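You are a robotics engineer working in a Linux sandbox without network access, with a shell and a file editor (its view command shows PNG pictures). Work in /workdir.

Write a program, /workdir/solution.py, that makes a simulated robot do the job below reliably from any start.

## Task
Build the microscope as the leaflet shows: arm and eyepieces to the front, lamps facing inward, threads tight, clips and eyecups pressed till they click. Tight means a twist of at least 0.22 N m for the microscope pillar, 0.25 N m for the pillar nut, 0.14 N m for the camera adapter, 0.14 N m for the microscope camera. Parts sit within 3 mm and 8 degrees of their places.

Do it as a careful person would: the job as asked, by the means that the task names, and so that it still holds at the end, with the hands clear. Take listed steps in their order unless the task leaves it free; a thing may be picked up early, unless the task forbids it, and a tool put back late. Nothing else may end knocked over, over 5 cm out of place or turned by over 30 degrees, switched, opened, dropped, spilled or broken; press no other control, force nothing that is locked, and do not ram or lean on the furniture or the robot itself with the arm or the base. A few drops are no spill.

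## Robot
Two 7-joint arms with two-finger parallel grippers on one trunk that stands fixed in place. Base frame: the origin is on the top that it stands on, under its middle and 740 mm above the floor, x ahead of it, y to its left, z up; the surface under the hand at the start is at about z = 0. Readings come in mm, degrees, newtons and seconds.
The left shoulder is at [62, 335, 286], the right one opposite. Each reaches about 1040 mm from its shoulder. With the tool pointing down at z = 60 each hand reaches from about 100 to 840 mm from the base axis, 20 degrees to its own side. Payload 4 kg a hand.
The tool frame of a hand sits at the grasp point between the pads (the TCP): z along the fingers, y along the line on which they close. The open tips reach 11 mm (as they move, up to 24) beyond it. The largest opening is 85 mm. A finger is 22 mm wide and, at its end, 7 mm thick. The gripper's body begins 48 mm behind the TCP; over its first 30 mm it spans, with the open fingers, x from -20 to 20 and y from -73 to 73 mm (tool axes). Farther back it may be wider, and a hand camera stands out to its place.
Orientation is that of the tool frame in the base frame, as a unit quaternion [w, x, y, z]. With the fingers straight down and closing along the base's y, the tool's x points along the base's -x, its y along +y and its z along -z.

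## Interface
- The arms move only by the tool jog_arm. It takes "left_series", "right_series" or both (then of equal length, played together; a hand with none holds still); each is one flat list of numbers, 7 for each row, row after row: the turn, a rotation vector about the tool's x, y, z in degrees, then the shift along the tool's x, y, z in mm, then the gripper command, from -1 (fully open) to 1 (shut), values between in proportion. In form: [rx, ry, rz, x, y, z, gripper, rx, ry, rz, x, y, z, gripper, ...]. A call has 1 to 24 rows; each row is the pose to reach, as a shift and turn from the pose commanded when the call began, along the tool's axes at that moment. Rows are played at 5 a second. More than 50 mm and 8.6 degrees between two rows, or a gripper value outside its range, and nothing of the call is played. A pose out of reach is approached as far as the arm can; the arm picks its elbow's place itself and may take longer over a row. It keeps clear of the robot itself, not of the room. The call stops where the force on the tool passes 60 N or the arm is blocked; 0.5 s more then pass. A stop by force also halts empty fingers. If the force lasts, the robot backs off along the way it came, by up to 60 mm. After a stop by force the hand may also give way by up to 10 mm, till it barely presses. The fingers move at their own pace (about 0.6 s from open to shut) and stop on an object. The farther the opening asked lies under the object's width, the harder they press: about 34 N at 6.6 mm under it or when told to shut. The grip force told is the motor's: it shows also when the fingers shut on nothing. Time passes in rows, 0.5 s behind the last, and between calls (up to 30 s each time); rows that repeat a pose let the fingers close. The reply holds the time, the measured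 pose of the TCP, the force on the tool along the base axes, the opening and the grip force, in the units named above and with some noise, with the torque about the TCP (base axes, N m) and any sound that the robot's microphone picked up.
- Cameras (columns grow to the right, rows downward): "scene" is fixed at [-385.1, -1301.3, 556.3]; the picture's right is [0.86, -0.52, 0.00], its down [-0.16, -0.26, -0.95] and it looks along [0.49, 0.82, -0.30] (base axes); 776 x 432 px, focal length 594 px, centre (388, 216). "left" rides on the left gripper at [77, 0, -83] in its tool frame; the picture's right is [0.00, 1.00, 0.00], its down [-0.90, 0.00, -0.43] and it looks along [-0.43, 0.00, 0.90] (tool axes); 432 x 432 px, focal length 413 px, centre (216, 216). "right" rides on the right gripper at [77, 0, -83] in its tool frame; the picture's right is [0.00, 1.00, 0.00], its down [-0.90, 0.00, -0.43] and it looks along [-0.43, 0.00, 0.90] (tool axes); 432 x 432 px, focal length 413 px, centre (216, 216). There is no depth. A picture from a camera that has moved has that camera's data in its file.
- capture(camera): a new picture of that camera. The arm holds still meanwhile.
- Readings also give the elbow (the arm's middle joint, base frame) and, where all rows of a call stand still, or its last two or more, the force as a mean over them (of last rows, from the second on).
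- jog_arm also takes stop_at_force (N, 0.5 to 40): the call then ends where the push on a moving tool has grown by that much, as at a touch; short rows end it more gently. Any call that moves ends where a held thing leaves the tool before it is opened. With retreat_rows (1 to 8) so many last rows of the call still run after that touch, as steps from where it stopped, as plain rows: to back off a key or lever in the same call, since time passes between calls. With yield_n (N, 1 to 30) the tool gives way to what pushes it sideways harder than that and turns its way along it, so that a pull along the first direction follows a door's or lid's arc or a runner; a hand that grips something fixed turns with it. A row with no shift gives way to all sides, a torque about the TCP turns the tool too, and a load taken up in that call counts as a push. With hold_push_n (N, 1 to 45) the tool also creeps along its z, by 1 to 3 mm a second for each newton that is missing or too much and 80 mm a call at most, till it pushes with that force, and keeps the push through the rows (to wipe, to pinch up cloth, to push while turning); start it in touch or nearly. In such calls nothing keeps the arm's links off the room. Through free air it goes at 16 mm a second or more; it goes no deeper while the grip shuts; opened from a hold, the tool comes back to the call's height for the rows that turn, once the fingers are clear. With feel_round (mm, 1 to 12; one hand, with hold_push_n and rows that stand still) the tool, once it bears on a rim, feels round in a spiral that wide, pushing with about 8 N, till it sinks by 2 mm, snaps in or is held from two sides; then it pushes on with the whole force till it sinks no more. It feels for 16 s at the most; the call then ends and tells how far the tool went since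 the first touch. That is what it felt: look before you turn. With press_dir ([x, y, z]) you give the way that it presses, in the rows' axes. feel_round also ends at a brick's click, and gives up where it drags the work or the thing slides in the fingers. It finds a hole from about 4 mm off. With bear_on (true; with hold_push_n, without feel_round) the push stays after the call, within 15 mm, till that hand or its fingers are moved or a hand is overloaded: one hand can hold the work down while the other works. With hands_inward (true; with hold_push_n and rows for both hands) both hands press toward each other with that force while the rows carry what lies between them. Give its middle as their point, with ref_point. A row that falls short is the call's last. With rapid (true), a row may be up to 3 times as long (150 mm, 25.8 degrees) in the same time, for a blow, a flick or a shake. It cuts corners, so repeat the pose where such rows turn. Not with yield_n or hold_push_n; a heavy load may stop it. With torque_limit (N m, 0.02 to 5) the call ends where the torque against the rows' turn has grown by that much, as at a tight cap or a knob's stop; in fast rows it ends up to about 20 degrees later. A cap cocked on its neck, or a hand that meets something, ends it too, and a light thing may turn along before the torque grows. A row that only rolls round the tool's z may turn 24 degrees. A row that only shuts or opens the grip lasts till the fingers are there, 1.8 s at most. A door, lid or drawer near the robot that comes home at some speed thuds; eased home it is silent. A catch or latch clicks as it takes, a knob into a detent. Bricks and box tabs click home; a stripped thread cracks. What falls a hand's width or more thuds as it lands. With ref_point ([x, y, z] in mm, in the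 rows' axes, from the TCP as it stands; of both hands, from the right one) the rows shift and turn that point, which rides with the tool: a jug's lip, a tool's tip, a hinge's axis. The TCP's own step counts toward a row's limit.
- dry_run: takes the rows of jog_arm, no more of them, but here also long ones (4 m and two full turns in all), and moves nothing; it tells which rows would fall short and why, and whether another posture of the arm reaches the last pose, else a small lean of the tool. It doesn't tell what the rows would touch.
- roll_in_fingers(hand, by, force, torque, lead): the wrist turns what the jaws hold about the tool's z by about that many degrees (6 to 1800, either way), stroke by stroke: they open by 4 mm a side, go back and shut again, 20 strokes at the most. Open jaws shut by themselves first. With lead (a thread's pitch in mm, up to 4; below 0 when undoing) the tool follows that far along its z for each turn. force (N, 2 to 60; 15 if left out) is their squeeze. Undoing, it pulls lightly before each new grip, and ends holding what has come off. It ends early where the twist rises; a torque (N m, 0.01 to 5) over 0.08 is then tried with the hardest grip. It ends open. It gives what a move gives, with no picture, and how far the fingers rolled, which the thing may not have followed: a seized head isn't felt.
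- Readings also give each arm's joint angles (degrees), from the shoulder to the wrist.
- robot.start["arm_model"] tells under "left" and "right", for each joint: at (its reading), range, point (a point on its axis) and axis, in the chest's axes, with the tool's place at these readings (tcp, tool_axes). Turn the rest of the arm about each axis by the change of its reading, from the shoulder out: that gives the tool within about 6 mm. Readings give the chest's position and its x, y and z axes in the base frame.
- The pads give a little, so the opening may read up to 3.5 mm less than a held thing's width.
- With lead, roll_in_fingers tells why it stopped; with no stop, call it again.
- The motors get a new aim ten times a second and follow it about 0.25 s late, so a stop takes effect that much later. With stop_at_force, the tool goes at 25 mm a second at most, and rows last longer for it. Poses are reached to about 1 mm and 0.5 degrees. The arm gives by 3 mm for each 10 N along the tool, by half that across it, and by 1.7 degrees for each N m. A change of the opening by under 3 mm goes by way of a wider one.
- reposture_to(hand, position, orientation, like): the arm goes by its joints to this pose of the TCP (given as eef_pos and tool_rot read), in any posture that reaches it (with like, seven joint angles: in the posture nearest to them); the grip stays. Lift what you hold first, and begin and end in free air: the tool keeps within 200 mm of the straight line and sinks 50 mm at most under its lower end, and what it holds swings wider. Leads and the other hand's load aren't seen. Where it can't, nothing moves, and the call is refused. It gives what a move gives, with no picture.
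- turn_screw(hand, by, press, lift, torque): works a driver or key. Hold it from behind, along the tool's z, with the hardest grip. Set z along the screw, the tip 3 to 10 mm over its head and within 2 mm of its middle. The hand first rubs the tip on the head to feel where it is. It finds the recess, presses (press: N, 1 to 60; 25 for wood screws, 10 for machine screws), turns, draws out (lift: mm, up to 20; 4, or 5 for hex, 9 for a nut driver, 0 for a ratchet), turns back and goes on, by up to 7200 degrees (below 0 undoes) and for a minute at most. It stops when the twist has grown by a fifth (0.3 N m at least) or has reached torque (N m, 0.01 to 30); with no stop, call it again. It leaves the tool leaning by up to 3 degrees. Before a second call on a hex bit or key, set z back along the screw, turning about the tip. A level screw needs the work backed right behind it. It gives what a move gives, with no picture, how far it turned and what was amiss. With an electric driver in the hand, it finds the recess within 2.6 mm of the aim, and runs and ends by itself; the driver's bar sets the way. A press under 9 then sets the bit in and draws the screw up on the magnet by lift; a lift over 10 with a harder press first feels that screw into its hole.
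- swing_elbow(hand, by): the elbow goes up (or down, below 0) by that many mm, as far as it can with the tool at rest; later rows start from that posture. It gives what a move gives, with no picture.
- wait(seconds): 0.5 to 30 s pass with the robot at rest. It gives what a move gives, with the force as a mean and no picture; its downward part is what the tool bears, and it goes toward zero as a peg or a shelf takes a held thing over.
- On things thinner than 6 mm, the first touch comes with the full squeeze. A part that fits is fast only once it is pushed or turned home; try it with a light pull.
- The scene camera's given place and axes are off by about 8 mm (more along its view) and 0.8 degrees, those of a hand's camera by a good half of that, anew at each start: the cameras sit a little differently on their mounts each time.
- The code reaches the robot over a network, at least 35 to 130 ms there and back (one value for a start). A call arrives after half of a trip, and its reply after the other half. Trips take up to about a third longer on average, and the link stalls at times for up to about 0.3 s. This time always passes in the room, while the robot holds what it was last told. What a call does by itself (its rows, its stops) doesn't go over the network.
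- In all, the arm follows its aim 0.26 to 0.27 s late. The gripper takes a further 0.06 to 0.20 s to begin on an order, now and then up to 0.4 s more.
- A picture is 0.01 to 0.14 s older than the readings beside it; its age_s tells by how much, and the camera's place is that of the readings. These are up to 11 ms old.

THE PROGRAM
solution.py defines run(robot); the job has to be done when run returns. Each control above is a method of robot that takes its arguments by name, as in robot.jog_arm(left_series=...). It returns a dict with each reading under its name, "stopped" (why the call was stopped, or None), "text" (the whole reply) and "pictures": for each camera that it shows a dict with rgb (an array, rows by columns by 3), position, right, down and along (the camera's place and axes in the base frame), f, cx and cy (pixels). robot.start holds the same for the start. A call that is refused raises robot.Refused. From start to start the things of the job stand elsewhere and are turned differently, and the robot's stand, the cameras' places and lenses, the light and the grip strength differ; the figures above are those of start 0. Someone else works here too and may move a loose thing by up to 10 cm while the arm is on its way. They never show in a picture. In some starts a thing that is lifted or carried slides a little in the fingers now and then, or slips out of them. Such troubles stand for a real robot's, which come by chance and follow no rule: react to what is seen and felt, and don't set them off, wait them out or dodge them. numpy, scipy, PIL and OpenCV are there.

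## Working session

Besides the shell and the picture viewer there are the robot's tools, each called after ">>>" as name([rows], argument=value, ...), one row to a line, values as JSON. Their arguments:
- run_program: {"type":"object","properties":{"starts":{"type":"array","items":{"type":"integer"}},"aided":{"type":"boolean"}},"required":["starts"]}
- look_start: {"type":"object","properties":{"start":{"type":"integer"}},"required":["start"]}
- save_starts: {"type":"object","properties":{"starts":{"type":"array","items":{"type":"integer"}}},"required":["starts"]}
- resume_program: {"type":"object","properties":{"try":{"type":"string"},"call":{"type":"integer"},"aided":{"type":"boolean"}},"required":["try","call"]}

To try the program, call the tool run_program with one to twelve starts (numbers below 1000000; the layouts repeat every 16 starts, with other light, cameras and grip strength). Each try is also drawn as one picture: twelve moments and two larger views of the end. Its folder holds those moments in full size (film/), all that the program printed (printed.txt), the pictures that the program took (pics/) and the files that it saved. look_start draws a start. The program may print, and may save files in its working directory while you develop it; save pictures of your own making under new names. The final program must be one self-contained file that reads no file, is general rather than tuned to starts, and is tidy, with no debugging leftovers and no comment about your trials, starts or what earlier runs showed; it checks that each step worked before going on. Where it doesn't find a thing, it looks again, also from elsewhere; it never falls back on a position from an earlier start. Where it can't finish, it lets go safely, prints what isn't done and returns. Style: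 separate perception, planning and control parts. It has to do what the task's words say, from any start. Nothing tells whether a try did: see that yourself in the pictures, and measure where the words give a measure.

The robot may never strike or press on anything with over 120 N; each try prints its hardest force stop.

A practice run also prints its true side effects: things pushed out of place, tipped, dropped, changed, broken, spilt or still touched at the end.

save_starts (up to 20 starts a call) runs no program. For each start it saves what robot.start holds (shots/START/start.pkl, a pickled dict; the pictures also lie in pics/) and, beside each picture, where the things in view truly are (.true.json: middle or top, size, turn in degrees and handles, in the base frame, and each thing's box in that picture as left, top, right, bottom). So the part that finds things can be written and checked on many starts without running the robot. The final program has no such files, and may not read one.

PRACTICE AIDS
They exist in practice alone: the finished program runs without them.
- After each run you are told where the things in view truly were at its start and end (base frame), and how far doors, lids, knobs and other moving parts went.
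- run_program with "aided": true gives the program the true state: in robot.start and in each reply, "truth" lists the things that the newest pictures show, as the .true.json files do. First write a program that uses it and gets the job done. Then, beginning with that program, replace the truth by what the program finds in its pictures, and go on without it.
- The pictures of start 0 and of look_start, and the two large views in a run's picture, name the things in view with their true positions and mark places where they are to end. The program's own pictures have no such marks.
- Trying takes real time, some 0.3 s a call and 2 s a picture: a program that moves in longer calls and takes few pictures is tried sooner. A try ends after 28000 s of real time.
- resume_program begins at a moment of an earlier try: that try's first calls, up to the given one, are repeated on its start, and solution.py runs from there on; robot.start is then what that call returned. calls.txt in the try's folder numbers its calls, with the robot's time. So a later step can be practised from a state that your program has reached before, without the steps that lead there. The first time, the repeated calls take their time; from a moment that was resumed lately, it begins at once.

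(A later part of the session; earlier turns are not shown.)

```bash
cd /workdir && sed -n 60,270p src/20_models.py
```

```text
    tube = [(15.5, -50, WHITE), (15.5, -24, DARK), (15.5, 0), (12.1, 0), (12.1, -24), (0, -24)]
    return Mesh([lathe([(0, 0, DARK), (20, 0), (20, 11)]),
                 block((-28, 28), (-47, 47), (11, 51), WHITE, 6, 4),
                 lathe([(16, 51, DARK), (16, 65), (10.8, 65), (10.8, 51.5, GREY), (0, 51.5)], shift(9)),
                 *(lathe(tube, tube_mouth(side)) for side in (-1, 1))])


MESHES = {
    'base': base_mesh(),
    'disc': Mesh([lathe([(0, 0, DARK), (29, 0), (29, 8), (0, 8)], sides=48)]),
    'clip': clip_mesh(),
    'lamp': lamp_mesh(),
    'pillar': Mesh([lathe([(0, 0, CHROME), (20.3, 0), (20.3, 12), (18, 16), (11, 16), (11, 199), (5, 199),
                           (5, 210.3), (4.3, 211), (0, 211)])]),
    'sleeve': tube_mesh(11.5, 17, 104, GREY),
    'arm': arm_mesh(),
    'collar': tube_mesh(12, 19, 20, BLUE),
    'nut': Mesh([lathe([(0, 12, DARK), (5, 12), (5, 0), (19.7, 0), (19.7, 15.6), (15.3, 20, GREY), (0, 20)])]),
    'zoom': Mesh([lathe([(0, 0, DARK), (22.7, 0), (22.7, 18.5, WHITE), (26, 18.5), (26, 48), (29, 48), (29, 56, DARK),
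                         (29.5, 56), (29.5, 76), (29, 76, WHITE), (29, 100), (21, 100), (21, 90), (0, 90)], sides=48)]),
    'head': head_mesh(),
    'relay': Mesh([lathe([(0, 0, BRASS), (10, 0), (10, 26), (7.3, 26, GREY), (0, 26)])]),
    'adapter': Mesh([lathe([(0, 9, DARK), (16.5, 9), (16.5, 0, CHROME), (20, 0), (20, 19), (17, 23), (17, 38),
                            (11.7, 38, DARK), (11.7, 44), (9, 44), (9, 41), (0, 41)])]),
    'camera': Mesh([lathe([(12.3, 8, DARK), (12.3, 0), (16.7, 0), (16.7, 8)]),
                    slab(48, 48, 5, [(None, 8, RED), (0, 8), (0, 44.2), (0.8, 45), (4, 45, GREY), (None, 45)])]),
    'eyepiece': Mesh([lathe([(0, 0, CHROME), (11.2, 0), (11.2, 24.5, DARK), (15, 24.5), (15, 46.6), (12.7, 46.6),
                             (12.7, 52), (9.2, 52, GREY), (0, 52)])]),
    'eyecup': Mesh([lathe([(13, 0, DARK), (16.8, 0), (16.8, 9), (18.5, 17), (17.4, 17), (10.2, 7), (10.2, 5.6),
                           (13, 5.6), (13, 0)])]),
}

# The base's rounded rim shows no sharp edges, so its exact place is taken from its sockets.
LANDMARKS = MESHES | {'base': Mesh(lamp_sockets())}

# Things that stay where they are.  A rack's frame lies under the first thing that it holds.
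SOCKETS, POSTS = (0, 70), ((20, -68), (20, -110))
SOCKET_SOLID = (26, 26, 1, [(0, 3, WOOD), (0, 24), (6.3, 24), (6.3, 3), (None, 3)])
SOCKET = Mesh([slab(*SOCKET_SOLID)])
LAMP_RACK = Mesh([block((-20, 64), (-22.5, 92.5), (0, 3), WOOD, 3), *(slab(*SOCKET_SOLID, shift(y=y)) for y in SOCKETS)])
DISC_RACK = Mesh([block((-32, 32), (-123, 33), (0, 3), WOOD, 3), lathe([(20, 3, WOOD), (20, 12), (0, 12)]),
                  *(lathe([(7.5, 3, WOOD), (7.5, 13.6), (2.8, 13.6), (2.8, 6), (0, 6)], shift(*post), 16) for post in POSTS)])
PEDESTAL = Mesh([lathe([(47, 0, WHITE), (47, 290), (35, 330), (0, 340)], sides=20)])
MAST = Mesh([lathe([(38, 0, GREY), (38, 90), (0, 90)], sides=16), rod((0, 0, 60), (-260, 0, 620), 24, GREY)])


def fingertip_reach(width):
    """How far the fingertips stand out beyond the TCP."""
    return np.interp(width, [0, 15, 42, 65, 85], [23.9, 24.3, 22.3, 17.9, 10.9])


def finger_boxes(width):
    """The bounds (x, y, z) of the links of both fingers in the tool frame."""
    tip, inner = fingertip_reach(width), width / 2
    links = [(11, inner, inner + 7, tip - 38, tip), (7.5, inner + 7, inner + 14, tip - 45, tip - 7),
             (14, inner, inner + 32, tip - 58, tip - 38), (20, inner / 2, 50 + 0.28 * width, -50, tip - 50)]
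    return [((-half, half), sorted((side * near, side * far)), (back, front))
            for half, near, far, back, front in links for side in (-1, 1)]


def hand_boxes(width):
    """The fingers, the gripper's body and the cameras on it."""
    spread = 62 + 0.14 * width
    return np.array(finger_boxes(width) + [
        ((-20, 20), (-spread, spread), (-95, -46)), ((-57, 97), (-23, 23), (-140, -76)),
        ((-38, 38), (-42, 42), (-140, -88)), ((-45, 90), (-46, 46), (-190, -140))])


@dataclass(frozen=True)
class Grip:
    """Where the fingers take a part: across a width, between a floor and a top, in the part's axes or in
    axes turned from them.  Beyond the shoulder's radius their corners may dip under the floor.
    Where the part lies on its side, there is some room under the middle of the grip."""
    width: float
    floor: float
    top: float
    azimuths: tuple = (0,)
    centre: float = 0.0
    shoulder: float = 22.0
    turned: tuple = ('x', 0)
    room: float = 0.0
    tilts: tuple = (0, 15, -15, 25, -25, 35, -35, 45, -45, 55, -55, 70, -70, 90, -90)

    @property
    def thin(self):
        """Whether the fingers' opening doesn't tell if the part is between them."""
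        return self.width < 4


ALL_ROUND, SQUARE, LENGTHWISE, CROSSWISE = tuple(range(0, 360, 15)), (0, 90, 180, 270), (90, 270), (0, 180)
FLIPPED = ('x', 180)


def by_the_ends(length):
    return Grip(length, -5, 10, LENGTHWISE, length / 2, turned=('y', -90), tilts=(0,))


# The first grip is the one to fit a part with; the others serve where it has fallen over or is hemmed in.
GRIPS = {
    'disc': (Grip(58, 3.4, 8), Grip(58, 1.4, 8), Grip(58, -6.6, 0, turned=FLIPPED)),
    'clip': (Grip(12, 10.3, 18, ALL_ROUND, shoulder=4.2), Grip(12, -17.5, -7.3, CROSSWISE, shoulder=6, turned=FLIPPED),
             Grip(12, -4, 6, CROSSWISE, 13, turned=('y', -90)),
             Grip(7.6, 6.3, 11, CROSSWISE, -20), Grip(7.6, -11.5, -6.8, CROSSWISE, -20, turned=FLIPPED),
             *(Grip(0.8, floor, 42, LENGTHWISE, 8.9, turned=('y', -90), room=4.1) for floor in (10, 20, 30))),
    'lamp': (Grip(16, 24.5, 44.5, SQUARE, shoulder=12), Grip(16, 33, 44.5, SQUARE, shoulder=12),
             Grip(11.5, -21, 0, SQUARE, shoulder=9, turned=FLIPPED, room=2),
             Grip(29.4, 50, 64, LENGTHWISE, -42, turned=('y', 47), room=-6.7)),
    'pillar': (Grip(22, 165, 199), Grip(22, 80, 199), Grip(22, 50, 199, room=3)),
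    'sleeve': (Grip(34, 72, 104), Grip(34, 45, 104), Grip(34, 25, 104)),
    'arm': (Grip(68, 37, 55, LENGTHWISE, -6), Grip(50, 30, 60, CROSSWISE, 16), Grip(68, 18, 55, LENGTHWISE, -6),
            Grip(50, -30, 0, CROSSWISE, 16, turned=FLIPPED), Grip(39.2, -15, 0, CROSSWISE, -44, turned=FLIPPED),
            Grip(60, -12, 28, LENGTHWISE, -30, turned=('y', 90)), Grip(30, 24, 55, CROSSWISE, -42)),
    'collar': (Grip(38, 3, 20), by_the_ends(20)),
    'nut': (Grip(39.5, 3, 15.6), Grip(39.5, -15.6, 0, turned=FLIPPED), by_the_ends(20)),
    'zoom': (Grip(58, 77, 100), Grip(58, 52, 100), Grip(52, 25, 47, shoulder=30), Grip(52, -47, -18.5, turned=FLIPPED)),
    'head': (Grip(32, 52.7, 65, ALL_ROUND, 9), Grip(56, -44, -15, LENGTHWISE, turned=FLIPPED),
             Grip(40, -10, 0, ALL_ROUND, turned=FLIPPED), Grip(65, -2, 20, LENGTHWISE, -32.5, turned=('y', 90))),
    'relay': (Grip(20, 15.5, 26), Grip(20, 3, 26), Grip(20, -23, 0, turned=FLIPPED), by_the_ends(26)),
    'adapter': (Grip(34, 24.5, 38), Grip(40, 2, 19), Grip(40, -19, 0, turned=FLIPPED), by_the_ends(44)),
    'camera': (Grip(48, 20, 44), Grip(48, 10, 44), Grip(48, -40, -8, turned=FLIPPED), by_the_ends(45)),
    'eyepiece': (Grip(30, 27, 46.6), Grip(22.4, -23, 0, turned=FLIPPED), by_the_ends(52)),
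    'eyecup': (Grip(35, 2.5, 17), Grip(35, -14.5, 0, turned=FLIPPED), by_the_ends(17)),
}
PILLAR_FOOT = Grip(40.6, 2, 12)

# The sides on which a part lies steadily enough to be put down for a while.
BOTTOM, BACK, FLANKS = (0, 0, -1), (1, 0, 0), ((0, 1, 0), (0, -1, 0))
STEADY_SIDES = {kind: (BOTTOM, BACK) for kind in MESHES} | {
    'lamp': FLANKS, 'clip': (BOTTOM, *FLANKS), 'head': (BOTTOM, BACK, *FLANKS), 'arm': (BOTTOM, BACK, *FLANKS)}

WEIGHTS = {kind: 0.5 for kind in MESHES} | {'pillar': 4.1, 'arm': 3.7, 'zoom': 3.7, 'head': 3.4, 'camera': 1.2}

# The turn about its own axis after which a part looks the same; 0 for round parts.
SYMMETRY = {kind: 0 for kind in MESHES} | {'base': 360, 'clip': 360, 'lamp': 360, 'arm': 360, 'head': 360, 'camera': 90}
SPIN = 15       # degrees between the grasps on a round part


@dataclass(frozen=True)
class Thread:
    """A part rests this high on the start of its thread, and is pushed (N) as it runs down by its turns.
    It needs a twist (N m).  It is tightened stage by stage, each a twist and a push, as far as the fingers can."""
    start: float
    turns: int
    push: float
    needed: float
    stages: tuple

    @property
    def last_push(self):
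        """The push for the last stretch before the stages."""
        return max(self.push, 0.55 * self.stages[0][1])

    @property
    def enough(self):
        """A twist that leaves no doubt."""
        return self.needed + 0.02


PILLAR_THREAD = Thread(6.4, 4, 4, 0.22, ((0.25, 0), (0.33, 0)))
NUT_THREAD = Thread(9, 6, 4, 0.25, ((0.29, 0), (0.33, 0)))

# The head sits loosely on the zoom body, so only a push keeps it from turning along.
ADAPTER_THREAD, CAMERA_THREAD = Thread(3, 3, 9, 0.14, ((0.19, 25),)), Thread(2, 3, 9, 0.14, ((0.19, 25),))


@dataclass(frozen=True)
class Step:
    """A step of the leaflet: a part goes in by a depth, to its seat on a part built before.
    It has a lead if the first stretch of that way is a loose fit."""
    name: str
    kind: str
    onto: str
    seat: np.ndarray
    depth: float
    lead: float = 0.0
    click: bool = False
    thread: Thread = None

    @property
    def mouth(self):
        """The height over its seat at which the part enters the close fit."""
        return self.depth - self.lead

    @property
    def rest(self):
        """The height over its seat at which the part first bears."""
        return self.thread.start if self.thread else 0.0


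STEPS = [
    Step('stage disc', 'disc', 'base', shift(-20, 0, 20.5), 2.2),
    *(Step(f'{name} clip', 'clip', 'base', shift(26, 22 * side, 20.4), 7.3, click=True)
      for name, side in (('first', 1), ('second', -1))),
    *(Step(f'{name} lamp', 'lamp', 'base', shift(-20, 72 * side, 20) @ turn('z', -90 * side), 22)
      for name, side in (('first', 1), ('second', -1))),
    Step('pillar', 'pillar', 'base', shift(75, 0, 20), 14.5, thread=PILLAR_THREAD),
    Step('riser sleeve', 'sleeve', 'pillar', shift(z=16), 195, lead=12),
    Step('focus arm', 'arm', 'pillar', shift(z=120), 91, lead=12),
    Step('collar', 'collar', 'pillar', shift(z=180), 31, lead=12),
    Step('pillar nut', 'nut', 'pillar', shift(z=200), 11, thread=NUT_THREAD),
    Step('zoom body', 'zoom', 'focus arm', shift(-95, 0, 15.4 - 48), 48, lead=18.5),
    Step('viewing head', 'head', 'zoom body', shift(z=89), 11),
    Step('relay lens', 'relay', 'viewing head', shift(9, 0, 51.5), 13.5),
    Step('camera adapter', 'adapter', 'viewing head', shift(9, 0, 57), 8, thread=ADAPTER_THREAD),
    Step('camera', 'camera', 'camera adapter', shift(z=38) @ turn('z', -8), 6, thread=CAMERA_THREAD),
    *(Step(f'{name} eyepiece', 'eyepiece', 'viewing head', tube_mouth(side) @ shift(z=-24.5), 24.5)
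      for name, side in (('first', 1), ('second', -1))),
    *(Step(f'{name} eyecup', 'eyecup', f'{name} eyepiece', shift(z=46.6), 5.4, click=True)
      for name in ('first', 'second')),
]
STEP_OF = {step.name: step for step in STEPS}
```

```bash
cd /workdir && sed -n 1,58p src/20_models.py; sed -n 470,530p src/50_planning.py; grep -v '^ *[0-9]* *[0-9]*   \(lower\|force\)' runs/038_start106/log.txt | cut -c1-220 | sed -n '/lamp/,$p' | grep -n 'plan\|grip\|PRINT\|seen' | tail -60
```

```text
# ======================================================================
# Models of the parts and of the hand
# ======================================================================

DARK, WHITE, CHROME, BLUE, RED, BRASS, GREY, WOOD = range(8)
SHINY = CHROME, BRASS
TINTS = np.array([[45, 45, 48], [205, 203, 200], [160, 160, 160], [25, 70, 170],
                  [185, 25, 22], [170, 130, 30], [80, 82, 90], [150, 108, 68]], float)


def tube_mesh(inner, outer, height, material):
    return Mesh([lathe([(inner, 0, material), (outer, 0), (outer, height), (inner, height), (inner, 0)])])


def lamp_sockets():
    profile = [(None, 20, DARK), (0, 20), (0, 42), (4.9, 42), (4.9, 22), (None, 22)]
    return [slab(23, 23, 1.5, profile, shift(-20, 72 * side)) for side in (-1, 1)]


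def base_mesh():
    solids = [slab(210, 180, 16, [(None, 0, WHITE), (2.6, 0), (0, 2.6), (0, 15), (1.5, 18.5), (5, 20), (None, 20)]),
              lathe([(4.7, 20, CHROME), (4.7, 33.8), (4, 34.5), (0, 34.5)], shift(75), 20),
              lathe([(34.7, 20, WHITE), (34.7, 22.6), (29.5, 22.6, GREY), (29.5, 20.5), (0, 20.5)], shift(-20), 48)]
    boss = [(7, 20, CHROME), (7, 27.7), (2.9, 27.7), (2.9, 20), (0, 20)]
    return Mesh([*solids, *lamp_sockets(), *(lathe(boss, shift(26, 22 * side), 20) for side in (-1, 1))])


def clip_mesh():
    return Mesh([lathe([(0, 0, CHROME), (2.4, 0), (2.4, 7.3), (6, 7.3), (6, 18), (5, 19), (0, 19)], sides=20),
                 block((-42, -4), (-3.8, 3.8), (8.5, 9.3), CHROME)])


def lamp_mesh():
    neck = [(0, 0, 44.5), (0, 0, 65.7), (5, 0, 77), (16.5, 0, 79)]
    shade = [(0, 0, DARK), (9, 0), (9, 15), (5, 21), (0, 21)]
    return Mesh([block((-6, 6), (-6, 6), (0, 22), DARK), block((-8, 8), (-8, 8), (22, 44.5), DARK, 1.2),
                 *(rod(a, b, 3.9, CHROME) for a, b in zip(neck, neck[1:])),
                 lathe(shade, shift(30, 0, 65.4) @ turn('y', -43), 24)])


def arm_mesh():
    knob = [(0, 26.3, DARK), (17, 26.3), (17, 43.8), (14, 46.8), (0, 46.8)]
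    return Mesh([block((-28, 28), (-25, 25), (0, 60), WHITE, 6),
                 lathe([(11.5, 60.05, WHITE), (11.49, 60.1, GREY), (0, 60.1)]),
                 lathe([(0, -0.1, GREY), (11.49, -0.1, WHITE), (11.5, -0.05)]),
                 block((-40, -28), (-15, 15), (15.5, 55.5), DARK),
                 block((-66, -28), (-19.6, 19.6), (0, 15.3), WHITE),
                 lathe([(26.5, 0, WHITE), (35, 0), (35, 15.4), (26.5, 15.4), (26.5, 0)], shift(-95), 48),
                 *(lathe(knob, shift(-11, 0, 35.5) @ turn('x', angle)) for angle in (-90, 90))])


def tube_mouth(side):
    """The mouth of one of the head's two eyepiece tubes."""
    return shift(-49, 31 * side, 69.7) @ turn('y', -45)


        self.linkage, self.room, self.boxes, self.start, self.goal = linkage, room, boxes, start, goal
        self.ends = [(pose[:3, 3], room.clearance(pose, boxes) - 2) for pose in (start, goal)]
        self.margin = None

    def find(self, loaded):
        first, last = self.linkage.posture(self.start), self.linkage.posture(self.goal)
        for self.margin in (25, 12, 5):
            way = loaded and self.margin > 20 and self.low_first(first, last) or self.along(first, last)
            for height in np.arange(max(self.start[2, 3], self.goal[2, 3]), 620, 45):
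                way = way or self.over(first, last, height)
            if way:
                return [self.start, *way[1:-1], self.goal]
        return None

    def low_first(self, first, last):
        """Low over the desk, where a part would not fall far, and up to a high goal only near it."""
        for rise, share in itertools.product((35, 70, 105), (0.8, 0.65, 0.5, 0.35)):
            if self.goal[2, 3] > self.start[2, 3] + rise + 60:
                near_goal = first + share * (last - first)
                corners = [np.r_[posture[:2], height, posture[3:]] for posture, height in
                           ((first, first[2] + rise), (near_goal, first[2] + rise), (near_goal, last[2]))]
                way = self.along(first, *corners, last)
                if way:
                    return way
        return None

    def over(self, first, last, height):
        """Up to a height, across at it, if need be with the arm drawn in or stretched, and down."""
        a, up = self.climb(first, height - self.start[2, 3])
        b, down = self.climb(last, height - self.goal[2, 3]) if up else (None, None)
        if down:
            for distance in (None, min(a[1], b[1]), max(a[1], b[1])):
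                bends = [np.r_[end[0], distance, end[2:]] for end in (a, b) if distance]
                across = self.along(a, *bends, b)
                if across:
                    return up + across + down[::-1]
        return None

    def climb(self, posture, rise):
        """The posture reached and the way up to it: straight, or after a step aside where things are close."""
        steps = [(0, 0), (0, 60), (9, 0), (-9, 0), (0, -60), (9, 60), (-9, 60)]
        for step in steps[:1 if self.margin > 20 else None]:
            aside = posture + np.r_[step, min(rise, 30), 0, 0, 0]
            top = posture + np.r_[step, rise, 0, 0, 0]
            way = self.along(posture, aside, top)
            if way:
                return top, way
        return None, None

    def along(self, *postures):
        """The poses on straight lines through some postures, or None if one isn't clear."""
        poses = []
        for a, b in zip(postures, postures[1:]):
            size = np.abs(b - a) * [0.017 * max(a[1], b[1]), 1, 1, 6, 6, 2]
            poses += [self.linkage.pose(self.linkage.within_reach(posture))
                      for posture in np.linspace(a, b, int(np.linalg.norm(size) // 20) + 2)]
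        return poses if all(map(self.clear, poses[::4] + poses)) else None

    def clear(self, pose):
        wanted = min(self.margin, *(room + 0.1 * np.linalg.norm(pose[:3, 3] - end) for end, room in self.ends))
        return self.room.clearance(pose, self.boxes) > wanted and self.room.arm_clearance(self.linkage, pose) > min(wanted, 10)
2: 336    403 plan lamp left grip 0 tilt -15 az 0 len 18.16 cost 1.84
3: 340    411 seen lamp [ 0.4  -0.46 -0.3   0.05 -0.26  0.44] 0.70 k0340_19
4: 353    426 grip 16.10 23.2 [ 0.03 -0.1  -0.04] [-0.43 -0.75 -0.34  0.11  0.01  0.13]
9: 365    437 PRINT The lamp has slid in the fingers by 2 mm and 4 degrees.
15: 426    508 plan lamp right grip 2 tilt 90 az 270 len 21.00 cost 20.22 via [145.  50.] up 0.01
16: 431    516 seen lamp [ 0.04 -0.37 -0.82 -0.36 -0.22  0.23] 0.49 k0431_27
17: 445    530 grip 12.10 23.6 [ 0.58 -0.15  3.05] [-1.1  -1.82 -0.54  0.03  0.23 -0.03]
22: 494    594 plan lamp right grip 0 tilt -90 az 270 len 20.00 cost 18.97 via [ 329. -137.] up 0.01
23: 499    603 seen lamp [ 0.52 -0.42 -0.13 -0.37 -0.17  0.58] 0.62 k0499_30
24: 512    617 grip 0.10 19.6 [-0.35  0.06  0.15] [ 0.75  0.07  0.25 -0.03 -0.04  0.08]
25: 512    617 PRINT Trying to fit the second lamp: the fingers missed the lamp.
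27: 542    664 PRINT Trying to fit the second lamp: the lamp is not where it seemed to be.
32: 587    731 plan lamp right grip 0 tilt -70 az 270 len 15.81 cost 20.06 via [  85. -150.] up 0.01
33: 593    746 seen lamp [ 0.42 -0.35  0.1  -0.51 -0.05  0.39] 0.60 k0593_31
34: 606    762 grip 16.30 23.9 [-0.06 -0.2  -0.1 ] [-0.45  0.41 -0.45  0.2  -0.31 -0.08]
39: 651    824 plan lamp right grip 3 tilt -45 az 270 len 4.44 cost 13.64 via [ 286. -486.] up 1.00
41: 658    835 seen lamp [-0.72 -0.33  0.4  -0.04  0.28  0.97] 0.56 k0658_34
42: 671    849 grip 21.70 23.8 [0.03 0.2  3.36] [-1.63 -0.08 -0.3   0.19  0.01  0.51]
43: 671    849 PRINT Trying to fit the second lamp: the fingers missed the lamp.
48: 711    902 plan lamp right grip 3 tilt -45 az 270 len 4.44 cost 15.14 via [ 286. -486.] up 1.00
50: 719    914 seen lamp [-0.63  0.68  0.53  0.45  0.43 -0.3 ] 0.59 k0719_35
51: 732    929 grip 21.90 23.7 [-0.38  0.04  3.05] [-0.21  0.91 -0.18  0.01 -0.09 -0.33]
52: 732    929 PRINT Trying to fit the second lamp: the fingers missed the lamp.
57: 773    983 plan lamp right grip 3 tilt -45 az 270 len 4.44 cost 15.14 via [ 286. -486.] up 1.00
59: 781    994 seen lamp [-0.98 -0.12  0.23  0.13  0.32  0.71] 0.56 k0781_36
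60: 794   1009 grip 21.40 24.0 [ 0.02 -0.34  2.64] [ 0.3   1.03 -1.28  0.25 -0.34 -0.42]
61: 794   1009 PRINT Trying to fit the second lamp: the fingers missed the lamp.
64: 828   1049 plan lamp left grip 3 tilt -55 az 270 len 4.55 cost 14.20 via [ 286. -486.] up 1.00
65: 832   1057 seen lamp [-1.25 -0.13  0.14 -0.11  0.34  0.91] 0.60 k0832_37
66: 843   1069 grip 21.70 23.6 [ 0.45 -0.13  2.93] [-1.45  1.58 -1.32  0.07 -0.1   0.27]
67: 843   1069 PRINT Trying to fit the second lamp: the fingers missed the lamp.
69: 872   1108 plan lamp right grip 3 tilt -45 az 270 len 4.44 cost 13.63 via [ 286. -486.] up 1.00
70: 878   1118 seen lamp [-1.45 -0.1  -0.4  -0.12  0.25  0.74] 0.62 k0878_38
71: 890   1131 grip 21.40 23.4 [ 0.25 -0.07  2.72] [-0.56  0.25 -0.97 -0.42 -0.04  0.19]
72: 890   1131 PRINT Trying to fit the second lamp: the fingers missed the lamp.
75: 922   1172 plan lamp left grip 3 tilt -55 az 270 len 4.55 cost 13.50 via [ 286. -486.] up 1.00
76: 926   1180 seen lamp [-1.65 -0.   -0.23 -0.07  0.54  0.76] 0.60 k0926_39
77: 937   1192 grip 21.60 24.3 [0.02 0.5  4.73] [-0.65  0.96 -1.2  -0.02 -0.12  0.08]
78: 937   1192 PRINT Trying to fit the second lamp: the fingers missed the lamp.
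80: 968   1232 plan lamp right grip 3 tilt -55 az 270 len 4.55 cost 13.73 via [ 286. -486.] up 1.00
81: 972   1239 seen lamp [-1.05  0.17  0.55  0.24  0.63  0.42] 0.59 k0972_40
82: 985   1253 grip 21.70 23.5 [-0.01  0.    3.36] [-0.88 -0.83 -1.26  0.01 -0.09  0.02]
83: 985   1253 PRINT Trying to fit the second lamp: the fingers missed the lamp.
86:1017   1293 plan lamp left grip 3 tilt -55 az 270 len 4.55 cost 14.85 via [ 286. -486.] up 1.00
87:1022   1302 seen lamp [-1.41 -0.02 -0.22 -0.01  0.52  0.52] 0.62 k1022_41
88:1033   1313 grip 20.90 23.8 [ 0.82 -0.3   2.42] [-0.47  0.37 -2.97 -0.09  0.21 -0.1 ]
89:1033   1313 PRINT Trying to fit the second lamp: the fingers missed the lamp.
90:1033   1313 PRINT Giving up: dev: too many troubles.
92:1033   1313 PRINT Not done: fit the second lamp, fit the pillar, make sure that the pillar is tight, fit the riser sleeve, fit the focus arm, fit the collar, fit the pillar nut, turn the arm to the front, fit the zoom bo
```

```bash
cd /workdir && cat dev.py; cat tmp/t7.py; cat overlay.py | head -150
```

```text
exec(open('/workdir/lib.py').read())
import json,os
RUNS=sorted([os.path.basename(p) for p in glob.glob('/workdir/runs/02[78]_start*')],key=lambda r:int(r.split('start')[1])%16)
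def load_survey(run):
    d=pickle.load(open(f'/workdir/runs/{run}/survey.pkl','rb')); out=[]
    for q in d['views']:
        T=q['told']; v=View(dict(rgb=q['rgb'],position=T[:3,3],right=T[:3,0],down=T[:3,1],along=T[:3,2],f=q["f"],cx=216,cy=216),q["side"])
        v.own_parts=[Body(Mesh([block(*b,DARK) for b in finger_boxes(q['width'])]),q['hand'])]; v.side=q['side']; v.d=q; out.append(v)
    return out,d['start']
NAMES={'microscope base':'base','stage disc':'disc','stage clip':'clip','side lamp':'lamp','microscope pillar':'pillar','riser sleeve':'sleeve','focus arm':'arm','pillar collar':'collar','pillar nut':'nut','zoom body':'zoom','viewing head':'head','relay lens':'relay','camera adapter':'adapter','microscope camera':'camera','eyepiece':'eyepiece','eyecup':'eyecup'}
def truth(n):
    out=[]
    for f in glob.glob(f'/workdir/shots/{n%16}/pics/*.true.json'):
        T=json.load(open(f)); T=T['things'] if isinstance(T,dict) else T
        for t in T:
            e=(NAMES.get(t['name'],t['name']),tuple(t['centre']))
            if e not in out: out.append(e)
    return out
def calibrated(n):
    r=RUNS[n]; V,s=load_survey(r); f=f'/workdir/tmp/cal_{r}.pkl'
    if not os.path.exists(f): calibrate(V,{'left':np.eye(4),'right':np.eye(4)}); pickle.dump([v.pose for v in V],open(f,'wb'))
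    for v,p in zip(V,pickle.load(open(f,'rb'))): v.pose=p
    return V,s
def fixtures(s): return [Body(PEDESTAL,shift(*Linkage(s,k).shoulder[:2])) for k in('left','right')]+[Body(MAST,np.eye(4))]
def ortho(v,c,r=70,z=0,size=260):
    g=np.linspace(r,-r,size); X,Y=np.meshgrid(g,g,indexing='ij')
    px=v.project(np.stack([X+c[0],Y+c[1],0*X+z],-1))[0].astype(np.float32)
    return (255*(cv2.remap(v.rgb[...,::-1].copy(),px[...,0],px[...,1],cv2.INTER_CUBIC)/255)**.8).astype(np.uint8)
def unpack(q):
    T=q['told']; v=View(dict(rgb=cv2.imdecode(q['jpg'],1),position=T[:3,3],right=T[:3,0],down=T[:3,1],along=T[:3,2],f=q['f'],cx=216,cy=216),q['side']); v.pose=q['pose']
    v.own_parts=[Body(MESHES[k] if k else Mesh([block(*b,DARK) for b in finger_boxes(w)]),p) for k,p,w in q['own']]
    return v
def kept(run,name):
    d=pickle.load(open(glob.glob(f'/workdir/runs/{run}/keep/{name}*.pkl')[0],'rb'))
    return Body(MESHES[d['kind']],d['pose']),[unpack(q) for q in d['views']],{n:Part(MESHES[k],p,k) for n,k,p in d['built']}
def scene(run,name):
    d=pickle.load(open(f'/workdir/runs/{run}/keep/{name}.pkl','rb'))
    return [unpack(q) for q in d['views']],[Part(MESHES[k],p,k,q) for k,p,q in d['parts']],[Body(LAMP_RACK if a else DISC_RACK,p) for a,p in d['racks']]
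def log(*a,**k): print(*a)
import sys; A=sys.argv[1:]
exec(open('/workdir/t5.py').read().split("if __name__")[0])
def from_scene(run,name):
    """state: the last checkpoint before the scene, loose parts from the scene; clutter from the offline desk"""
    job,out,desc=setup(int(run.split('start')[1])%16); d=job.desk
    st=[f for f in sorted(glob.glob(f'/workdir/runs/{run}/state/*.pkl')) if int(f[-8:-4])<=int(name[1:])][-1]; S=pickle.load(open(st,'rb'))
    V,parts,racks=scene(run,name); d.parts=parts; d.racks=racks
    d.built={k:min([p for p in parts if p.kind==S['parts'][i][0]],key=lambda p:gap(p.pose,S['parts'][i][1])[0]) for k,i in S['built'].items()}
    job.planner.strength=S['strength']
    F=job.fitter; job.insert=lambda step,spin:job.seat_of(step)@spin; F.seat=lambda *a:None; F.let_go=lambda:None
    return job,out,V
def attempt(job,out,step):
    t=time.time()
    try: job.bring(STEP_OF[step])
    except Trouble as e: out.append('FAIL '+str(e))
    print('%.0fs'%(time.time()-t),', '.join(out),flush=True)
import pickle as _pk, os as _os, time as _time
np.set_printoptions(precision=2,suppress=True,linewidth=200)
class Watched:
    me=None
    def __init__(s,r): s.r=r; s.n=0; s.start=r.start; s.Refused=r.Refused; s.t=r.start.get('time',0); s.last_text=''; Watched.me=s; s.kept=0; s.t0=_time.time()
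    def __getattr__(s,k):
        f=getattr(s.r,k)
        def g(**a):
            s.n+=1; r=f(**a); s.t=r.get('time',s.t); s.last_text=r['text'][-260:]
            if r.get('stopped') and not any(o in a for o in('stop_at_force','torque_limit')): _out('  STOPPED',k,r['stopped'])
            snd=r.get('sound') or r.get('heard')
            if snd: _out('  SOUND',snd)
            return r
        return g
def _fmt(a): return '%.2f'%a if isinstance(a,(float,np.floating)) else str(a)
def _out(*a):
    w=Watched.me
    with open('log.txt','a') as f: f.write('%4d %6.0f '%(w.n,w.t)+' '.join(map(_fmt,a))+'\n')
def _draw(body,v,size=300):
    o=Outline(body,v)
    if not len(o.index): return np.zeros((size,size,3),np.uint8)
    c=(o.pixels.min(0)+o.pixels.max(0))/2; r=np.ptp(o.pixels,axis=0).max()/2+14; k=size/2/r
    im=cv2.warpAffine(v.rgb[...,::-1].copy(),np.array([[k,0,size/2-k*c[0]],[0,k,size/2-k*c[1]]]),(size,size),flags=cv2.INTER_CUBIC)
    im=(255*(im/255)**.75).astype(np.uint8)
    for p,ff in zip((o.pixels-c)*k+size/2,o.nearest(np.zeros(len(o.index)),1.0)[1]): cv2.circle(im,(int(p[0]*16),int(p[1]*16)),11,(0,255,0) if ff>.3 else (0,0,255),-1,cv2.LINE_AA,4)
    return im
def _kind(mesh): return next((k for k,m in [*MESHES.items(),*LANDMARKS.items()] if m is mesh),None)
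def _pack(v):
    own=[(_kind(b.mesh),b.pose,None if _kind(b.mesh) else 2*float(np.abs(b.mesh.quads[:12,:,1]).min())) for b in v.own_parts]
    return dict(jpg=cv2.imencode('.png',v.rgb)[1],told=v.told,pose=v.pose,f=v.focal,side=v.camera,own=own)
def log(*a,keep=None):
    w=Watched.me
    if keep:
        name='k%04d_%d'%(w.n,w.kept); w.kept+=1; a=(*a,name); _os.makedirs('keep',exist_ok=True)
        cv2.imwrite(f'keep/{name}.jpg',np.hstack([_draw(keep[0],v) for v in keep[1:]]))
        _pk.dump(dict(kind=_kind(keep[0].mesh),pose=keep[0].pose,views=[_pack(v) for v in keep[1:]],built=[(n,p.kind,p.pose) for n,p in w.job.desk.built.items()]),open(f'keep/{name}.pkl','wb'))
    _out(*a)
def log_parts(desk,views,kind=None):
    w=Watched.me; _os.makedirs('keep',exist_ok=True)
    _pk.dump(dict(views=[_pack(v) for v in views],parts=[(p.kind,p.pose,p.quality) for p in desk.parts],racks=[(r.mesh is LAMP_RACK,r.pose) for r in desk.racks]),open('keep/s%04d.pkl'%w.n,'wb'))
    _out('parts; missing',list(desk.missing()),'racks',len(desk.racks),'cpu %.0f'%_time.process_time(),' | '.join('%s %d,%d,%.0f L%d q%.2f'%(p.kind,*p.pose[:3,3],p.lean,p.quality) for p in desk.loose() if kind in(None,p.kind)))
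def checkpoint(job,tasks):
    w=Watched.me; d=job.desk; _out('=====',tasks[0][0],'real %.0f cpu %.0f'%(_time.time()-w.t0,_time.process_time())); _os.makedirs('state',exist_ok=True)
    _pk.dump(dict(n=w.n,left=[t[0] for t in tasks],parts=[(p.kind,p.pose,p.quality) for p in d.parts],built={k:d.parts.index(p) for k,p in d.built.items()},racks=[(r.mesh is LAMP_RACK,r.pose) for r in d.racks],
      clutter=d.clutter,least=d.least_clutter,covered=d.covered,twists=job.twists,strength=job.planner.strength,hands={k:(h.command,h.mount_error,h.mount) for k,h in job.crew.hands.items()},
      rd={k:v for k,v in job.crew.hands['left'].readings.items() if k not in('pictures','truth')}),open('state/%04d.pkl'%w.n,'wb'))
    if STOP_AT and STOP_AT in tasks[0][0]: raise Trouble('dev stop')
_State=_pk.load(open(RESUME,'rb')) if RESUME else None
if _State:
    _Hand_init=Hand.__init__
    def _init(s,robot,readings,sounds,side):
        for k,v in _State['rd'].items(): readings.setdefault(k,v)
        robot.start=dict(robot.start,arm_model=_State['rd']['arm_model'],**{'chest position':_State['rd']['chest position']})
        s.robot,s.readings,s.side,s.sounds=robot,readings,side,sounds; s.linkage=Linkage(robot.start,side); s.command,s.mount_error,s.mount=_State['hands'][side]
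    Hand.__init__=_init
def resume(job,tasks):
    w=Watched.me; w.job=job; S=_State
    if not S: return False
    d=job.desk; w.n=S['n']; d.parts=[Part(MESHES[k],p,k,q) for k,p,q in S['parts']]; d.built={k:d.parts[i] for k,i in S['built'].items()}
    d.racks=[Body(LAMP_RACK if a else DISC_RACK,p) for a,p in S['racks']]; d.clutter,d.covered,d.least_clutter=S['clutter'],S['covered'],S['least']; job.twists=S['twists']; job.planner.strength=S['strength']
    while tasks[0][0]!=S['left'][0]: tasks.pop(0)
    return True
def fail_fast(job):
    w=Watched.me; w.fails=w.__dict__.get('fails',0)+1
    if w.fails>MAX_FAILS: job.clear_away=lambda:None; raise Trouble('dev: too many troubles')
_print=print
def print(*a):
    _print(*a); _out('PRINT',*a)
def log_plan(t):
    if t is None: return _out('plan NONE')
    g=t.start.grasp; k=t.start.station.part.kind
    _out('plan',k,t.side,'grip',GRIPS[k].index(g.grip) if g.grip in GRIPS[k] else '-','tilt',g.tilt,'az',g.azimuth,'len',float(g.length),'cost',float(t.cost),*(('via',t.end.station.pose[:2,3].round(),'up',t.end.station.pose[2,2]) if t.end.station.fee else ()))
def inject_drop(fitter,pose):
    w=Watched.me; h=fitter.hold; done=w.__dict__.setdefault('dropped',set()); rng=np.random.default_rng(w.n+int(abs(h.hand.pose[0,3])*10))
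    if not DROPS or h.part.kind not in DROPS.split(',') or h.part.kind in done: return
    done.add(h.part.kind); r=fitter.crew.route(h.hand,h.hand.pose,h.tool_for(pose),np.vstack([hand_boxes(h.hand.width),load_box(h.part.mesh,h.load)]),loaded=True)
    rows=paced(r,46,8.); n=max(1,int(len(rows)*rng.uniform(.1,.8))); rows=rows[:min(n+3,22)]; org=h.hand.pose; v=h.hand.series(inverse(org)@rows); k=next(iter(v))
    for i in range(max(len(rows)-3,0),len(rows)): v[k][7*i+6]=float(max(1-(h.hand.width+14)/42.5,-1))
    h.hand.call('jog_arm',**v); h.hand.rest(); h.hand.set_opening(0); _out('INJECTED DROP',h.part.kind,h.body.middle.round())
    raise Trouble('dev drop')
import fcntl as _fc
def _locked(f):
    def g(*a,**k):
        while True:
            for i in range(3):
                h=open('/tmp/stock%d.lock'%i,'w')
                try: _fc.flock(h,_fc.LOCK_EX|_fc.LOCK_NB)
                except OSError: h.close(); continue
                try: return f(*a,**k)
                finally: h.close()
            import select; select.select([],[],[],2)
    return g
Desk.take_stock=_locked(Desk.take_stock)
cv2.setNumThreads(1)
```

```bash
cd /workdir && cat lib.py | head -40; grep -h -A6 'plan lamp.*grip 3' runs/03[5-8]*/log.txt | grep 'plan lamp.*grip 3\| grip [0-9]*\.[0-9]' | cut -c1-120 | head -60; ls runs/038_start106/film | head -30
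```

```text
import glob,pickle,time,sys
for _f in sorted(glob.glob('/workdir/src/*.py')): exec(compile(open(_f).read(),_f,'exec'))
np.set_printoptions(precision=2,suppress=True,linewidth=160)
def loadv(f,width=None):
    d=pickle.load(open(f,'rb')); T=d['told']
    v=View(dict(rgb=d['rgb'],position=T[:3,3],right=T[:3,0],down=T[:3,1],along=T[:3,2],f=d['f'],cx=d['rgb'].shape[1]/2,cy=d['rgb'].shape[0]/2),d.get('side')); v.pose=d['pose']; v.d=d
    if d.get('hand') is not None and d.get('width') is not None: v.own_parts=[Body(Mesh([block(*b,DARK) for b in finger_boxes(d['width'])]),d['hand'])]
    return v
def draw(body,v,others=(),size=340,pad=12):
    o=Outline(body,v,others)
    if not len(o.index): return np.zeros((size,size,3),np.uint8)
    c=(o.pixels.min(0)+o.pixels.max(0))/2; r=np.ptp(o.pixels,axis=0).max()/2+pad; k=size/2/r
    im=cv2.warpAffine(v.rgb[...,::-1].copy(),np.array([[k,0,size/2-k*c[0]],[0,k,size/2-k*c[1]]]),(size,size),flags=cv2.INTER_CUBIC)
    im=(255*(im/255)**.75).astype(np.uint8)
    pl,f=o.nearest(np.zeros(len(o.index)),1.0)
    for p,ff in zip((o.pixels-c)*k+size/2,f): cv2.circle(im,(int(p[0]*16),int(p[1]*16)),14,(0,255,0) if ff>.3 else (0,0,255),-1,cv2.LINE_AA,4)
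    return im
def sheet(ims,out='/workdir/tmp/a.png',cols=5):
    ims=list(ims)
    while len(ims)%cols: ims.append(ims[0]*0)
    cv2.imwrite(out,np.vstack([np.hstack(ims[i:i+cols]) for i in range(0,len(ims),cols)]))
1419   2029 plan lamp left grip 3 tilt -90 az 270 len 14.00 cost 10.09 via [530. 350.] up 0.01
1436   2053 grip 29.30 28.9 [-0.08 -0.25  0.13] [ 0.46 -0.15 -0.22 -0.19 -0.19  0.1 ]
 651    824 plan lamp right grip 3 tilt -45 az 270 len 4.44 cost 13.64 via [ 286. -486.] up 1.00
 671    849 grip 21.70 23.8 [0.03 0.2  3.36] [-1.63 -0.08 -0.3   0.19  0.01  0.51]
 711    902 plan lamp right grip 3 tilt -45 az 270 len 4.44 cost 15.14 via [ 286. -486.] up 1.00
 732    929 grip 21.90 23.7 [-0.38  0.04  3.05] [-0.21  0.91 -0.18  0.01 -0.09 -0.33]
 773    983 plan lamp right grip 3 tilt -45 az 270 len 4.44 cost 15.14 via [ 286. -486.] up 1.00
 794   1009 grip 21.40 24.0 [ 0.02 -0.34  2.64] [ 0.3   1.03 -1.28  0.25 -0.34 -0.42]
 828   1049 plan lamp left grip 3 tilt -55 az 270 len 4.55 cost 14.20 via [ 286. -486.] up 1.00
 843   1069 grip 21.70 23.6 [ 0.45 -0.13  2.93] [-1.45  1.58 -1.32  0.07 -0.1   0.27]
 872   1108 plan lamp right grip 3 tilt -45 az 270 len 4.44 cost 13.63 via [ 286. -486.] up 1.00
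 890   1131 grip 21.40 23.4 [ 0.25 -0.07  2.72] [-0.56  0.25 -0.97 -0.42 -0.04  0.19]
 922   1172 plan lamp left grip 3 tilt -55 az 270 len 4.55 cost 13.50 via [ 286. -486.] up 1.00
 937   1192 grip 21.60 24.3 [0.02 0.5  4.73] [-0.65  0.96 -1.2  -0.02 -0.12  0.08]
 968   1232 plan lamp right grip 3 tilt -55 az 270 len 4.55 cost 13.73 via [ 286. -486.] up 1.00
 985   1253 grip 21.70 23.5 [-0.01  0.    3.36] [-0.88 -0.83 -1.26  0.01 -0.09  0.02]
1017   1293 plan lamp left grip 3 tilt -55 az 270 len 4.55 cost 14.85 via [ 286. -486.] up 1.00
1033   1313 grip 20.90 23.8 [ 0.82 -0.3   2.42] [-0.47  0.37 -2.97 -0.09  0.21 -0.1 ]
 567    760 plan lamp right grip 3 tilt -70 az 270 len 9.81 cost 12.86 via [132. 204.] up 0.01
 582    785 grip 29.40 21.0 [ 0.02  0.03 -0.21] [-0.21  0.07  1.22 -0.06 -0.32  0.49]
00_0s.png
01_41s.png
02_92s.png
03_129s.png
04_215s.png
05_298s.png
06_455s.png
07_631s.png
08_783s.png
09_918s.png
10_1130s.png
11_1313s.png
```

View /workdir/runs/038_start106/keep/k0658_34.jpg

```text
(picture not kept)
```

```bash
cd /workdir && for d in runs/03[4-8]_start*; do n=${d##*start}; l=$((n%16)); case $l in 0|9|10|12|13) echo "== $d layout $l"; grep -h 'plan lamp\|PRINT.*lamp\|not reached' $d/log.txt | cut -c1-170 | head -14;; esac; done; cat t5.py
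```

```text
== runs/035_start64 layout 0
 280    395 plan lamp right grip 0 tilt 15 az 180 len 18.16 cost 2.13
 352    500 plan lamp right grip 2 tilt -90 az 90 len 21.00 cost 10.95 via [ 344. -542.] up 0.01
 407    590 plan lamp left grip 0 tilt 45 az 90 len 10.44 cost 3.26
== runs/035_start73 layout 9
 316    419 plan lamp left grip 1 tilt -15 az 180 len 9.66 cost 4.47
 397    551 plan lamp right grip 0 tilt 55 az 90 len 10.55 cost 4.99
 420    592 PRINT The lamp has slid in the fingers by 5 mm and 3 degrees.
3010   3693 not reached right True 0 180 right hand would fall short: row 8, 9 (row 8: joint 1 at its end (1 is at the shoulder); short by 76.0 mm and 24.0 degrees; anoth
3011   3693 not reached right True 0 90 right hand would fall short: row 8, 9 (row 8: joint 1 at its end (1 is at the shoulder); short by 73.0 mm and 14.0 degrees; anothe
== runs/036_start74 layout 10
 334    427 plan lamp left grip 0 tilt -15 az 0 len 18.16 cost 1.84
 421    545 plan lamp right grip 2 tilt 90 az 270 len 21.00 cost 19.03 via [ 48. 116.] up 0.01
 475    606 plan lamp right grip 0 tilt 35 az 90 len 11.60 cost 11.54 via [ 286. -486.] up 1.00
 533    689 plan lamp right grip 0 tilt 15 az 180 len 18.16 cost 1.90
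== runs/036_start76 layout 12
 470    692 plan lamp right grip 1 tilt 0 az 180 len 11.50 cost 2.21
 543    786 plan lamp left grip 0 tilt -55 az 270 len 10.55 cost 10.05
 548    806 PRINT Trying to fit the second lamp: a part has been moved.
 577    855 plan lamp left grip 0 tilt -55 az 270 len 10.55 cost 10.42
 581    874 PRINT Trying to fit the second lamp: a part has been moved.
 611    923 plan lamp left grip 0 tilt -55 az 270 len 10.55 cost 10.33
 615    941 PRINT Trying to fit the second lamp: a part has been moved.
 644    992 plan lamp left grip 0 tilt -55 az 270 len 10.55 cost 10.26
 648   1013 PRINT Trying to fit the second lamp: a part has been moved.
 677   1066 plan lamp left grip 0 tilt -55 az 270 len 10.55 cost 10.07
 702   1117 PRINT The lamp has slid in the fingers by 8 mm and 25 degrees.
 702   1117 PRINT Trying to fit the second lamp: the lamp sits badly in the fingers.
 760   1246 plan lamp left grip 0 tilt -55 az 270 len 10.55 cost 5.64
== runs/036_start77 layout 13
 413    761 PRINT Not done: fit the second clip, straighten the second clip, make sure that the second clip holds, fit the first lamp, fit the second lamp, fit the pillar
== runs/036_start80 layout 0
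 332    414 plan lamp right grip 0 tilt 15 az 180 len 18.16 cost 2.09
 408    526 plan lamp right grip 2 tilt -90 az 90 len 21.00 cost 10.83 via [ 344. -542.] up 0.01
 467    623 plan lamp left grip 0 tilt 45 az 90 len 10.44 cost 3.28
== runs/037_start89 layout 9
 325    396 plan lamp left grip 1 tilt -15 az 180 len 9.66 cost 4.49
 409    513 plan lamp left grip 0 tilt -70 az 270 len 20.00 cost 5.44
== runs/037_start90 layout 10
 346    405 plan lamp left grip 0 tilt -15 az 0 len 18.16 cost 1.84
 422    492 plan lamp right grip 2 tilt 90 az 270 len 21.00 cost 18.97 via [ 48. 176.] up 0.01
 448    523 PRINT The lamp has slid in the fingers by 1 mm and 2 degrees.
 484    568 plan lamp right grip 0 tilt 35 az 90 len 11.60 cost 11.27 via [ 286. -486.] up 1.00
 573    674 plan lamp right grip 0 tilt 15 az 180 len 18.16 cost 1.90
== runs/037_start92 layout 12
 413    524 plan lamp right grip 1 tilt 0 az 180 len 11.50 cost 2.22
 486    606 plan lamp left grip 0 tilt -55 az 270 len 10.55 cost 10.29
== runs/037_start93 layout 13
1342   1933 plan lamp right grip 0 tilt 15 az 180 len 18.16 cost 1.87
1419   2029 plan lamp left grip 3 tilt -90 az 270 len 14.00 cost 10.09 via [530. 350.] up 0.01
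1441   2061 PRINT Trying to fit the second lamp: the left arm was stopped: stopped in row 15 (left hand): the arm was blocked (hand on something outside); the commanded p
1488   2126 plan lamp right grip 0 tilt 55 az 90 len 10.55 cost 3.37
1494   2135 PRINT Trying to fit the second lamp: the right arm was stopped: stopped in row 1 (right hand): the force on the tool passed its limit at 62 N (the readings ar
1519   2174 plan lamp right grip 0 tilt 55 az 90 len 10.55 cost 3.41
1523   2183 PRINT Trying to fit the second lamp: the right arm was stopped: stopped in row 1 (right hand): the arm was blocked (hand on something outside); the commanded 
1523   2183 PRINT Not done: fit the second lamp, fit the pillar, make sure that the pillar is tight, fit the riser sleeve, fit the focus arm, fit the collar, fit the pill
== runs/038_start105 layout 9
 335    421 plan lamp left grip 1 tilt -15 az 180 len 9.66 cost 4.48
 427    547 plan lamp left grip 0 tilt -70 az 270 len 15.81 cost 5.47
== runs/038_start106 layout 10
 336    403 plan lamp left grip 0 tilt -15 az 0 len 18.16 cost 1.84
 365    437 PRINT The lamp has slid in the fingers by 2 mm and 4 degrees.
 426    508 plan lamp right grip 2 tilt 90 az 270 len 21.00 cost 20.22 via [145.  50.] up 0.01
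 491    594 not reached right False 35 90 right hand would fall short: row 15, 16, 17 (row 15: the arm would meet the robot's body; short by 62.0 mm and 0.0 degrees; anot
 494    594 plan lamp right grip 0 tilt -90 az 270 len 20.00 cost 18.97 via [ 329. -137.] up 0.01
 512    617 PRINT Trying to fit the second lamp: the fingers missed the lamp.
 542    664 PRINT Trying to fit the second lamp: the lamp is not where it seemed to be.
 584    731 not reached left True -45 270 left hand would fall short: row 12 (row 12: the arm would meet the robot's body; short by 14.0 mm and 0.0 degrees; no clear post
 587    731 plan lamp right grip 0 tilt -70 az 270 len 15.81 cost 20.06 via [  85. -150.] up 0.01
 651    824 plan lamp right grip 3 tilt -45 az 270 len 4.44 cost 13.64 via [ 286. -486.] up 1.00
 671    849 PRINT Trying to fit the second lamp: the fingers missed the lamp.
 711    902 plan lamp right grip 3 tilt -45 az 270 len 4.44 cost 15.14 via [ 286. -486.] up 1.00
 732    929 PRINT Trying to fit the second lamp: the fingers missed the lamp.
 773    983 plan lamp right grip 3 tilt -45 az 270 len 4.44 cost 15.14 via [ 286. -486.] up 1.00
== runs/038_start108 layout 12
 469    630 plan lamp right grip 1 tilt 0 az 180 len 11.50 cost 2.22
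 545    716 plan lamp left grip 0 tilt -55 az 270 len 10.55 cost 7.10
 549    727 PRINT Trying to fit the second lamp: a part has been moved.
 577    762 plan lamp left grip 0 tilt -55 az 270 len 10.55 cost 7.06
 601    800 PRINT The lamp has slid in the fingers by 4 mm and 1 degrees.
== runs/038_start109 layout 13
 477    634 plan lamp right grip 0 tilt 15 az 180 len 18.16 cost 1.87
 567    760 plan lamp right grip 3 tilt -70 az 270 len 9.81 cost 12.86 via [132. 204.] up 0.01
 628    861 plan lamp right grip 0 tilt 55 az 90 len 10.55 cost 4.34
 647    890 PRINT Trying to fit the second lamp: the fingers missed the lamp.
 678    938 plan lamp right grip 0 tilt 55 az 90 len 10.55 cost 4.55
== runs/038_start96 layout 0
 345    410 plan lamp right grip 0 tilt 15 az 180 len 18.16 cost 2.09
 422    505 plan lamp right grip 2 tilt -90 az 90 len 21.00 cost 12.28 via [275. 125.] up 0.01
 489    604 plan lamp left grip 0 tilt -45 az 270 len 10.44 cost 4.24
exec(open('/workdir/dev.py').read())
def log(*a,**k): pass
def log_plan(t): pass
class R:
    Refused=KeyError
def setup(n):
    r=R(); r.start=pickle.load(open(f'/workdir/runs/{RUNS[n]}/survey.pkl','rb'))['start']; job=Job(r); D=job.desk; C=job.crew; job.twists['pillar']=.3
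    d=pickle.load(open(f'/workdir/tmp/desk_{n}.pkl','rb')); D.parts=[Part(MESHES[k],p,k,q) for k,p,q in d['parts']]; D.racks=[Body(LAMP_RACK if a else DISC_RACK,p) for a,p in d['racks']]
    for p in D.parts: p.pose=shift(z=max(-p.cloud[:,2].min(),0))@p.pose
    D.clutter,D.covered,D.least_clutter=d['clutter'],d['covered'],d['least']; D.built['base']=next(p for p in D.parts if p.kind=='base'); out=[]
    for k,h in C.hands.items():
        h.readings[k+'_eef_pos']=C.parks[k][:3,3]; h.readings[k+'_tool_rot']=np.roll(Rotation.from_matrix(C.parks[k][:3,:3]).as_quat(),1); h.reaches=lambda p:True; h.robot.last_text=''
    F=job.fitter; C.inspect=lambda p:p
    def desc(t):
        g=t.start.grasp; k=t.start.station.part.kind
        return '%s%s:%d/%.1f'%(t.side[0].upper(),GRIPS[k].index(g.grip) if g.grip in GRIPS[k] else '',g.tilt,t.cost)
    def take(t):
        p=t.start.station.part; out.append(p.kind[:4]+('*' if p.lean>8 else '')+' '+desc(t)); F.hold=Hold(None,p,None,0,None)
    def put(pose): F.hold.part.pose=pose; out[-1]+='>(%d,%d)'%tuple(pose[:2,3])
    F.take,F.put_down=take,put
    rooms=C.rooms
    def rooms2(w=(),wary=True,slack=0):
        if not wary: out.append('!C')
        return rooms(w,wary,slack)
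    C.rooms=rooms2
    return job,out,desc
if __name__=='__main__' and 't5' in sys.argv[0]:
  for n in map(int,sys.argv[1:]):
    job,out,desc=setup(n); D=job.desk; F=job.fitter; t=time.time()
    def hold(name,grip,sweep=0):
        p=D.built[name]; h=F.choose(partial(job.planner.hold,Station(p.pose,UP,part=p,sweep=sweep),grip),p); out.append('[%s %s]'%(name[-6:],desc(h) if h else 'NONE'))
    for st in STEPS[:int(os.environ.get('UPTO',99))]:
        seat=job.seat_of(st); job.planner.shunned.clear()
        def ins(step,spin):
            if abs(heading(spin[:3,0]))>10 and step.kind=='lamp': out[-1]+='@'
            return job.seat_of(step)@spin
        job.insert=ins; F.seat=lambda *a:None; F.let_go=lambda:None
        try: job.bring(st); part=F.hold.part
        except Trouble as e:
            out.append(st.kind+' FAIL'); c=[p for p in D.loose() if p.kind==st.kind]
            if c: part=c[0]
            else: part=Part(MESHES[st.kind],seat,st.kind); D.parts.append(part)
        if job.planner.shunned: out[-1]+='(%d)'%len(job.planner.shunned)
        part.pose=seat; D.built[st.name]=part
        if st.name=='pillar': hold('pillar',(PILLAR_FOOT,),27)
        if st.kind=='nut': hold('focus arm',GRIPS['arm'][:2],4)
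    if 'UPTO' not in os.environ: hold('camera',GRIPS['camera'][:2],5); hold('focus arm',GRIPS['arm'][:2],-2)
    print(n,'%.0fs'%(time.time()-t),', '.join(out),flush=True)
```

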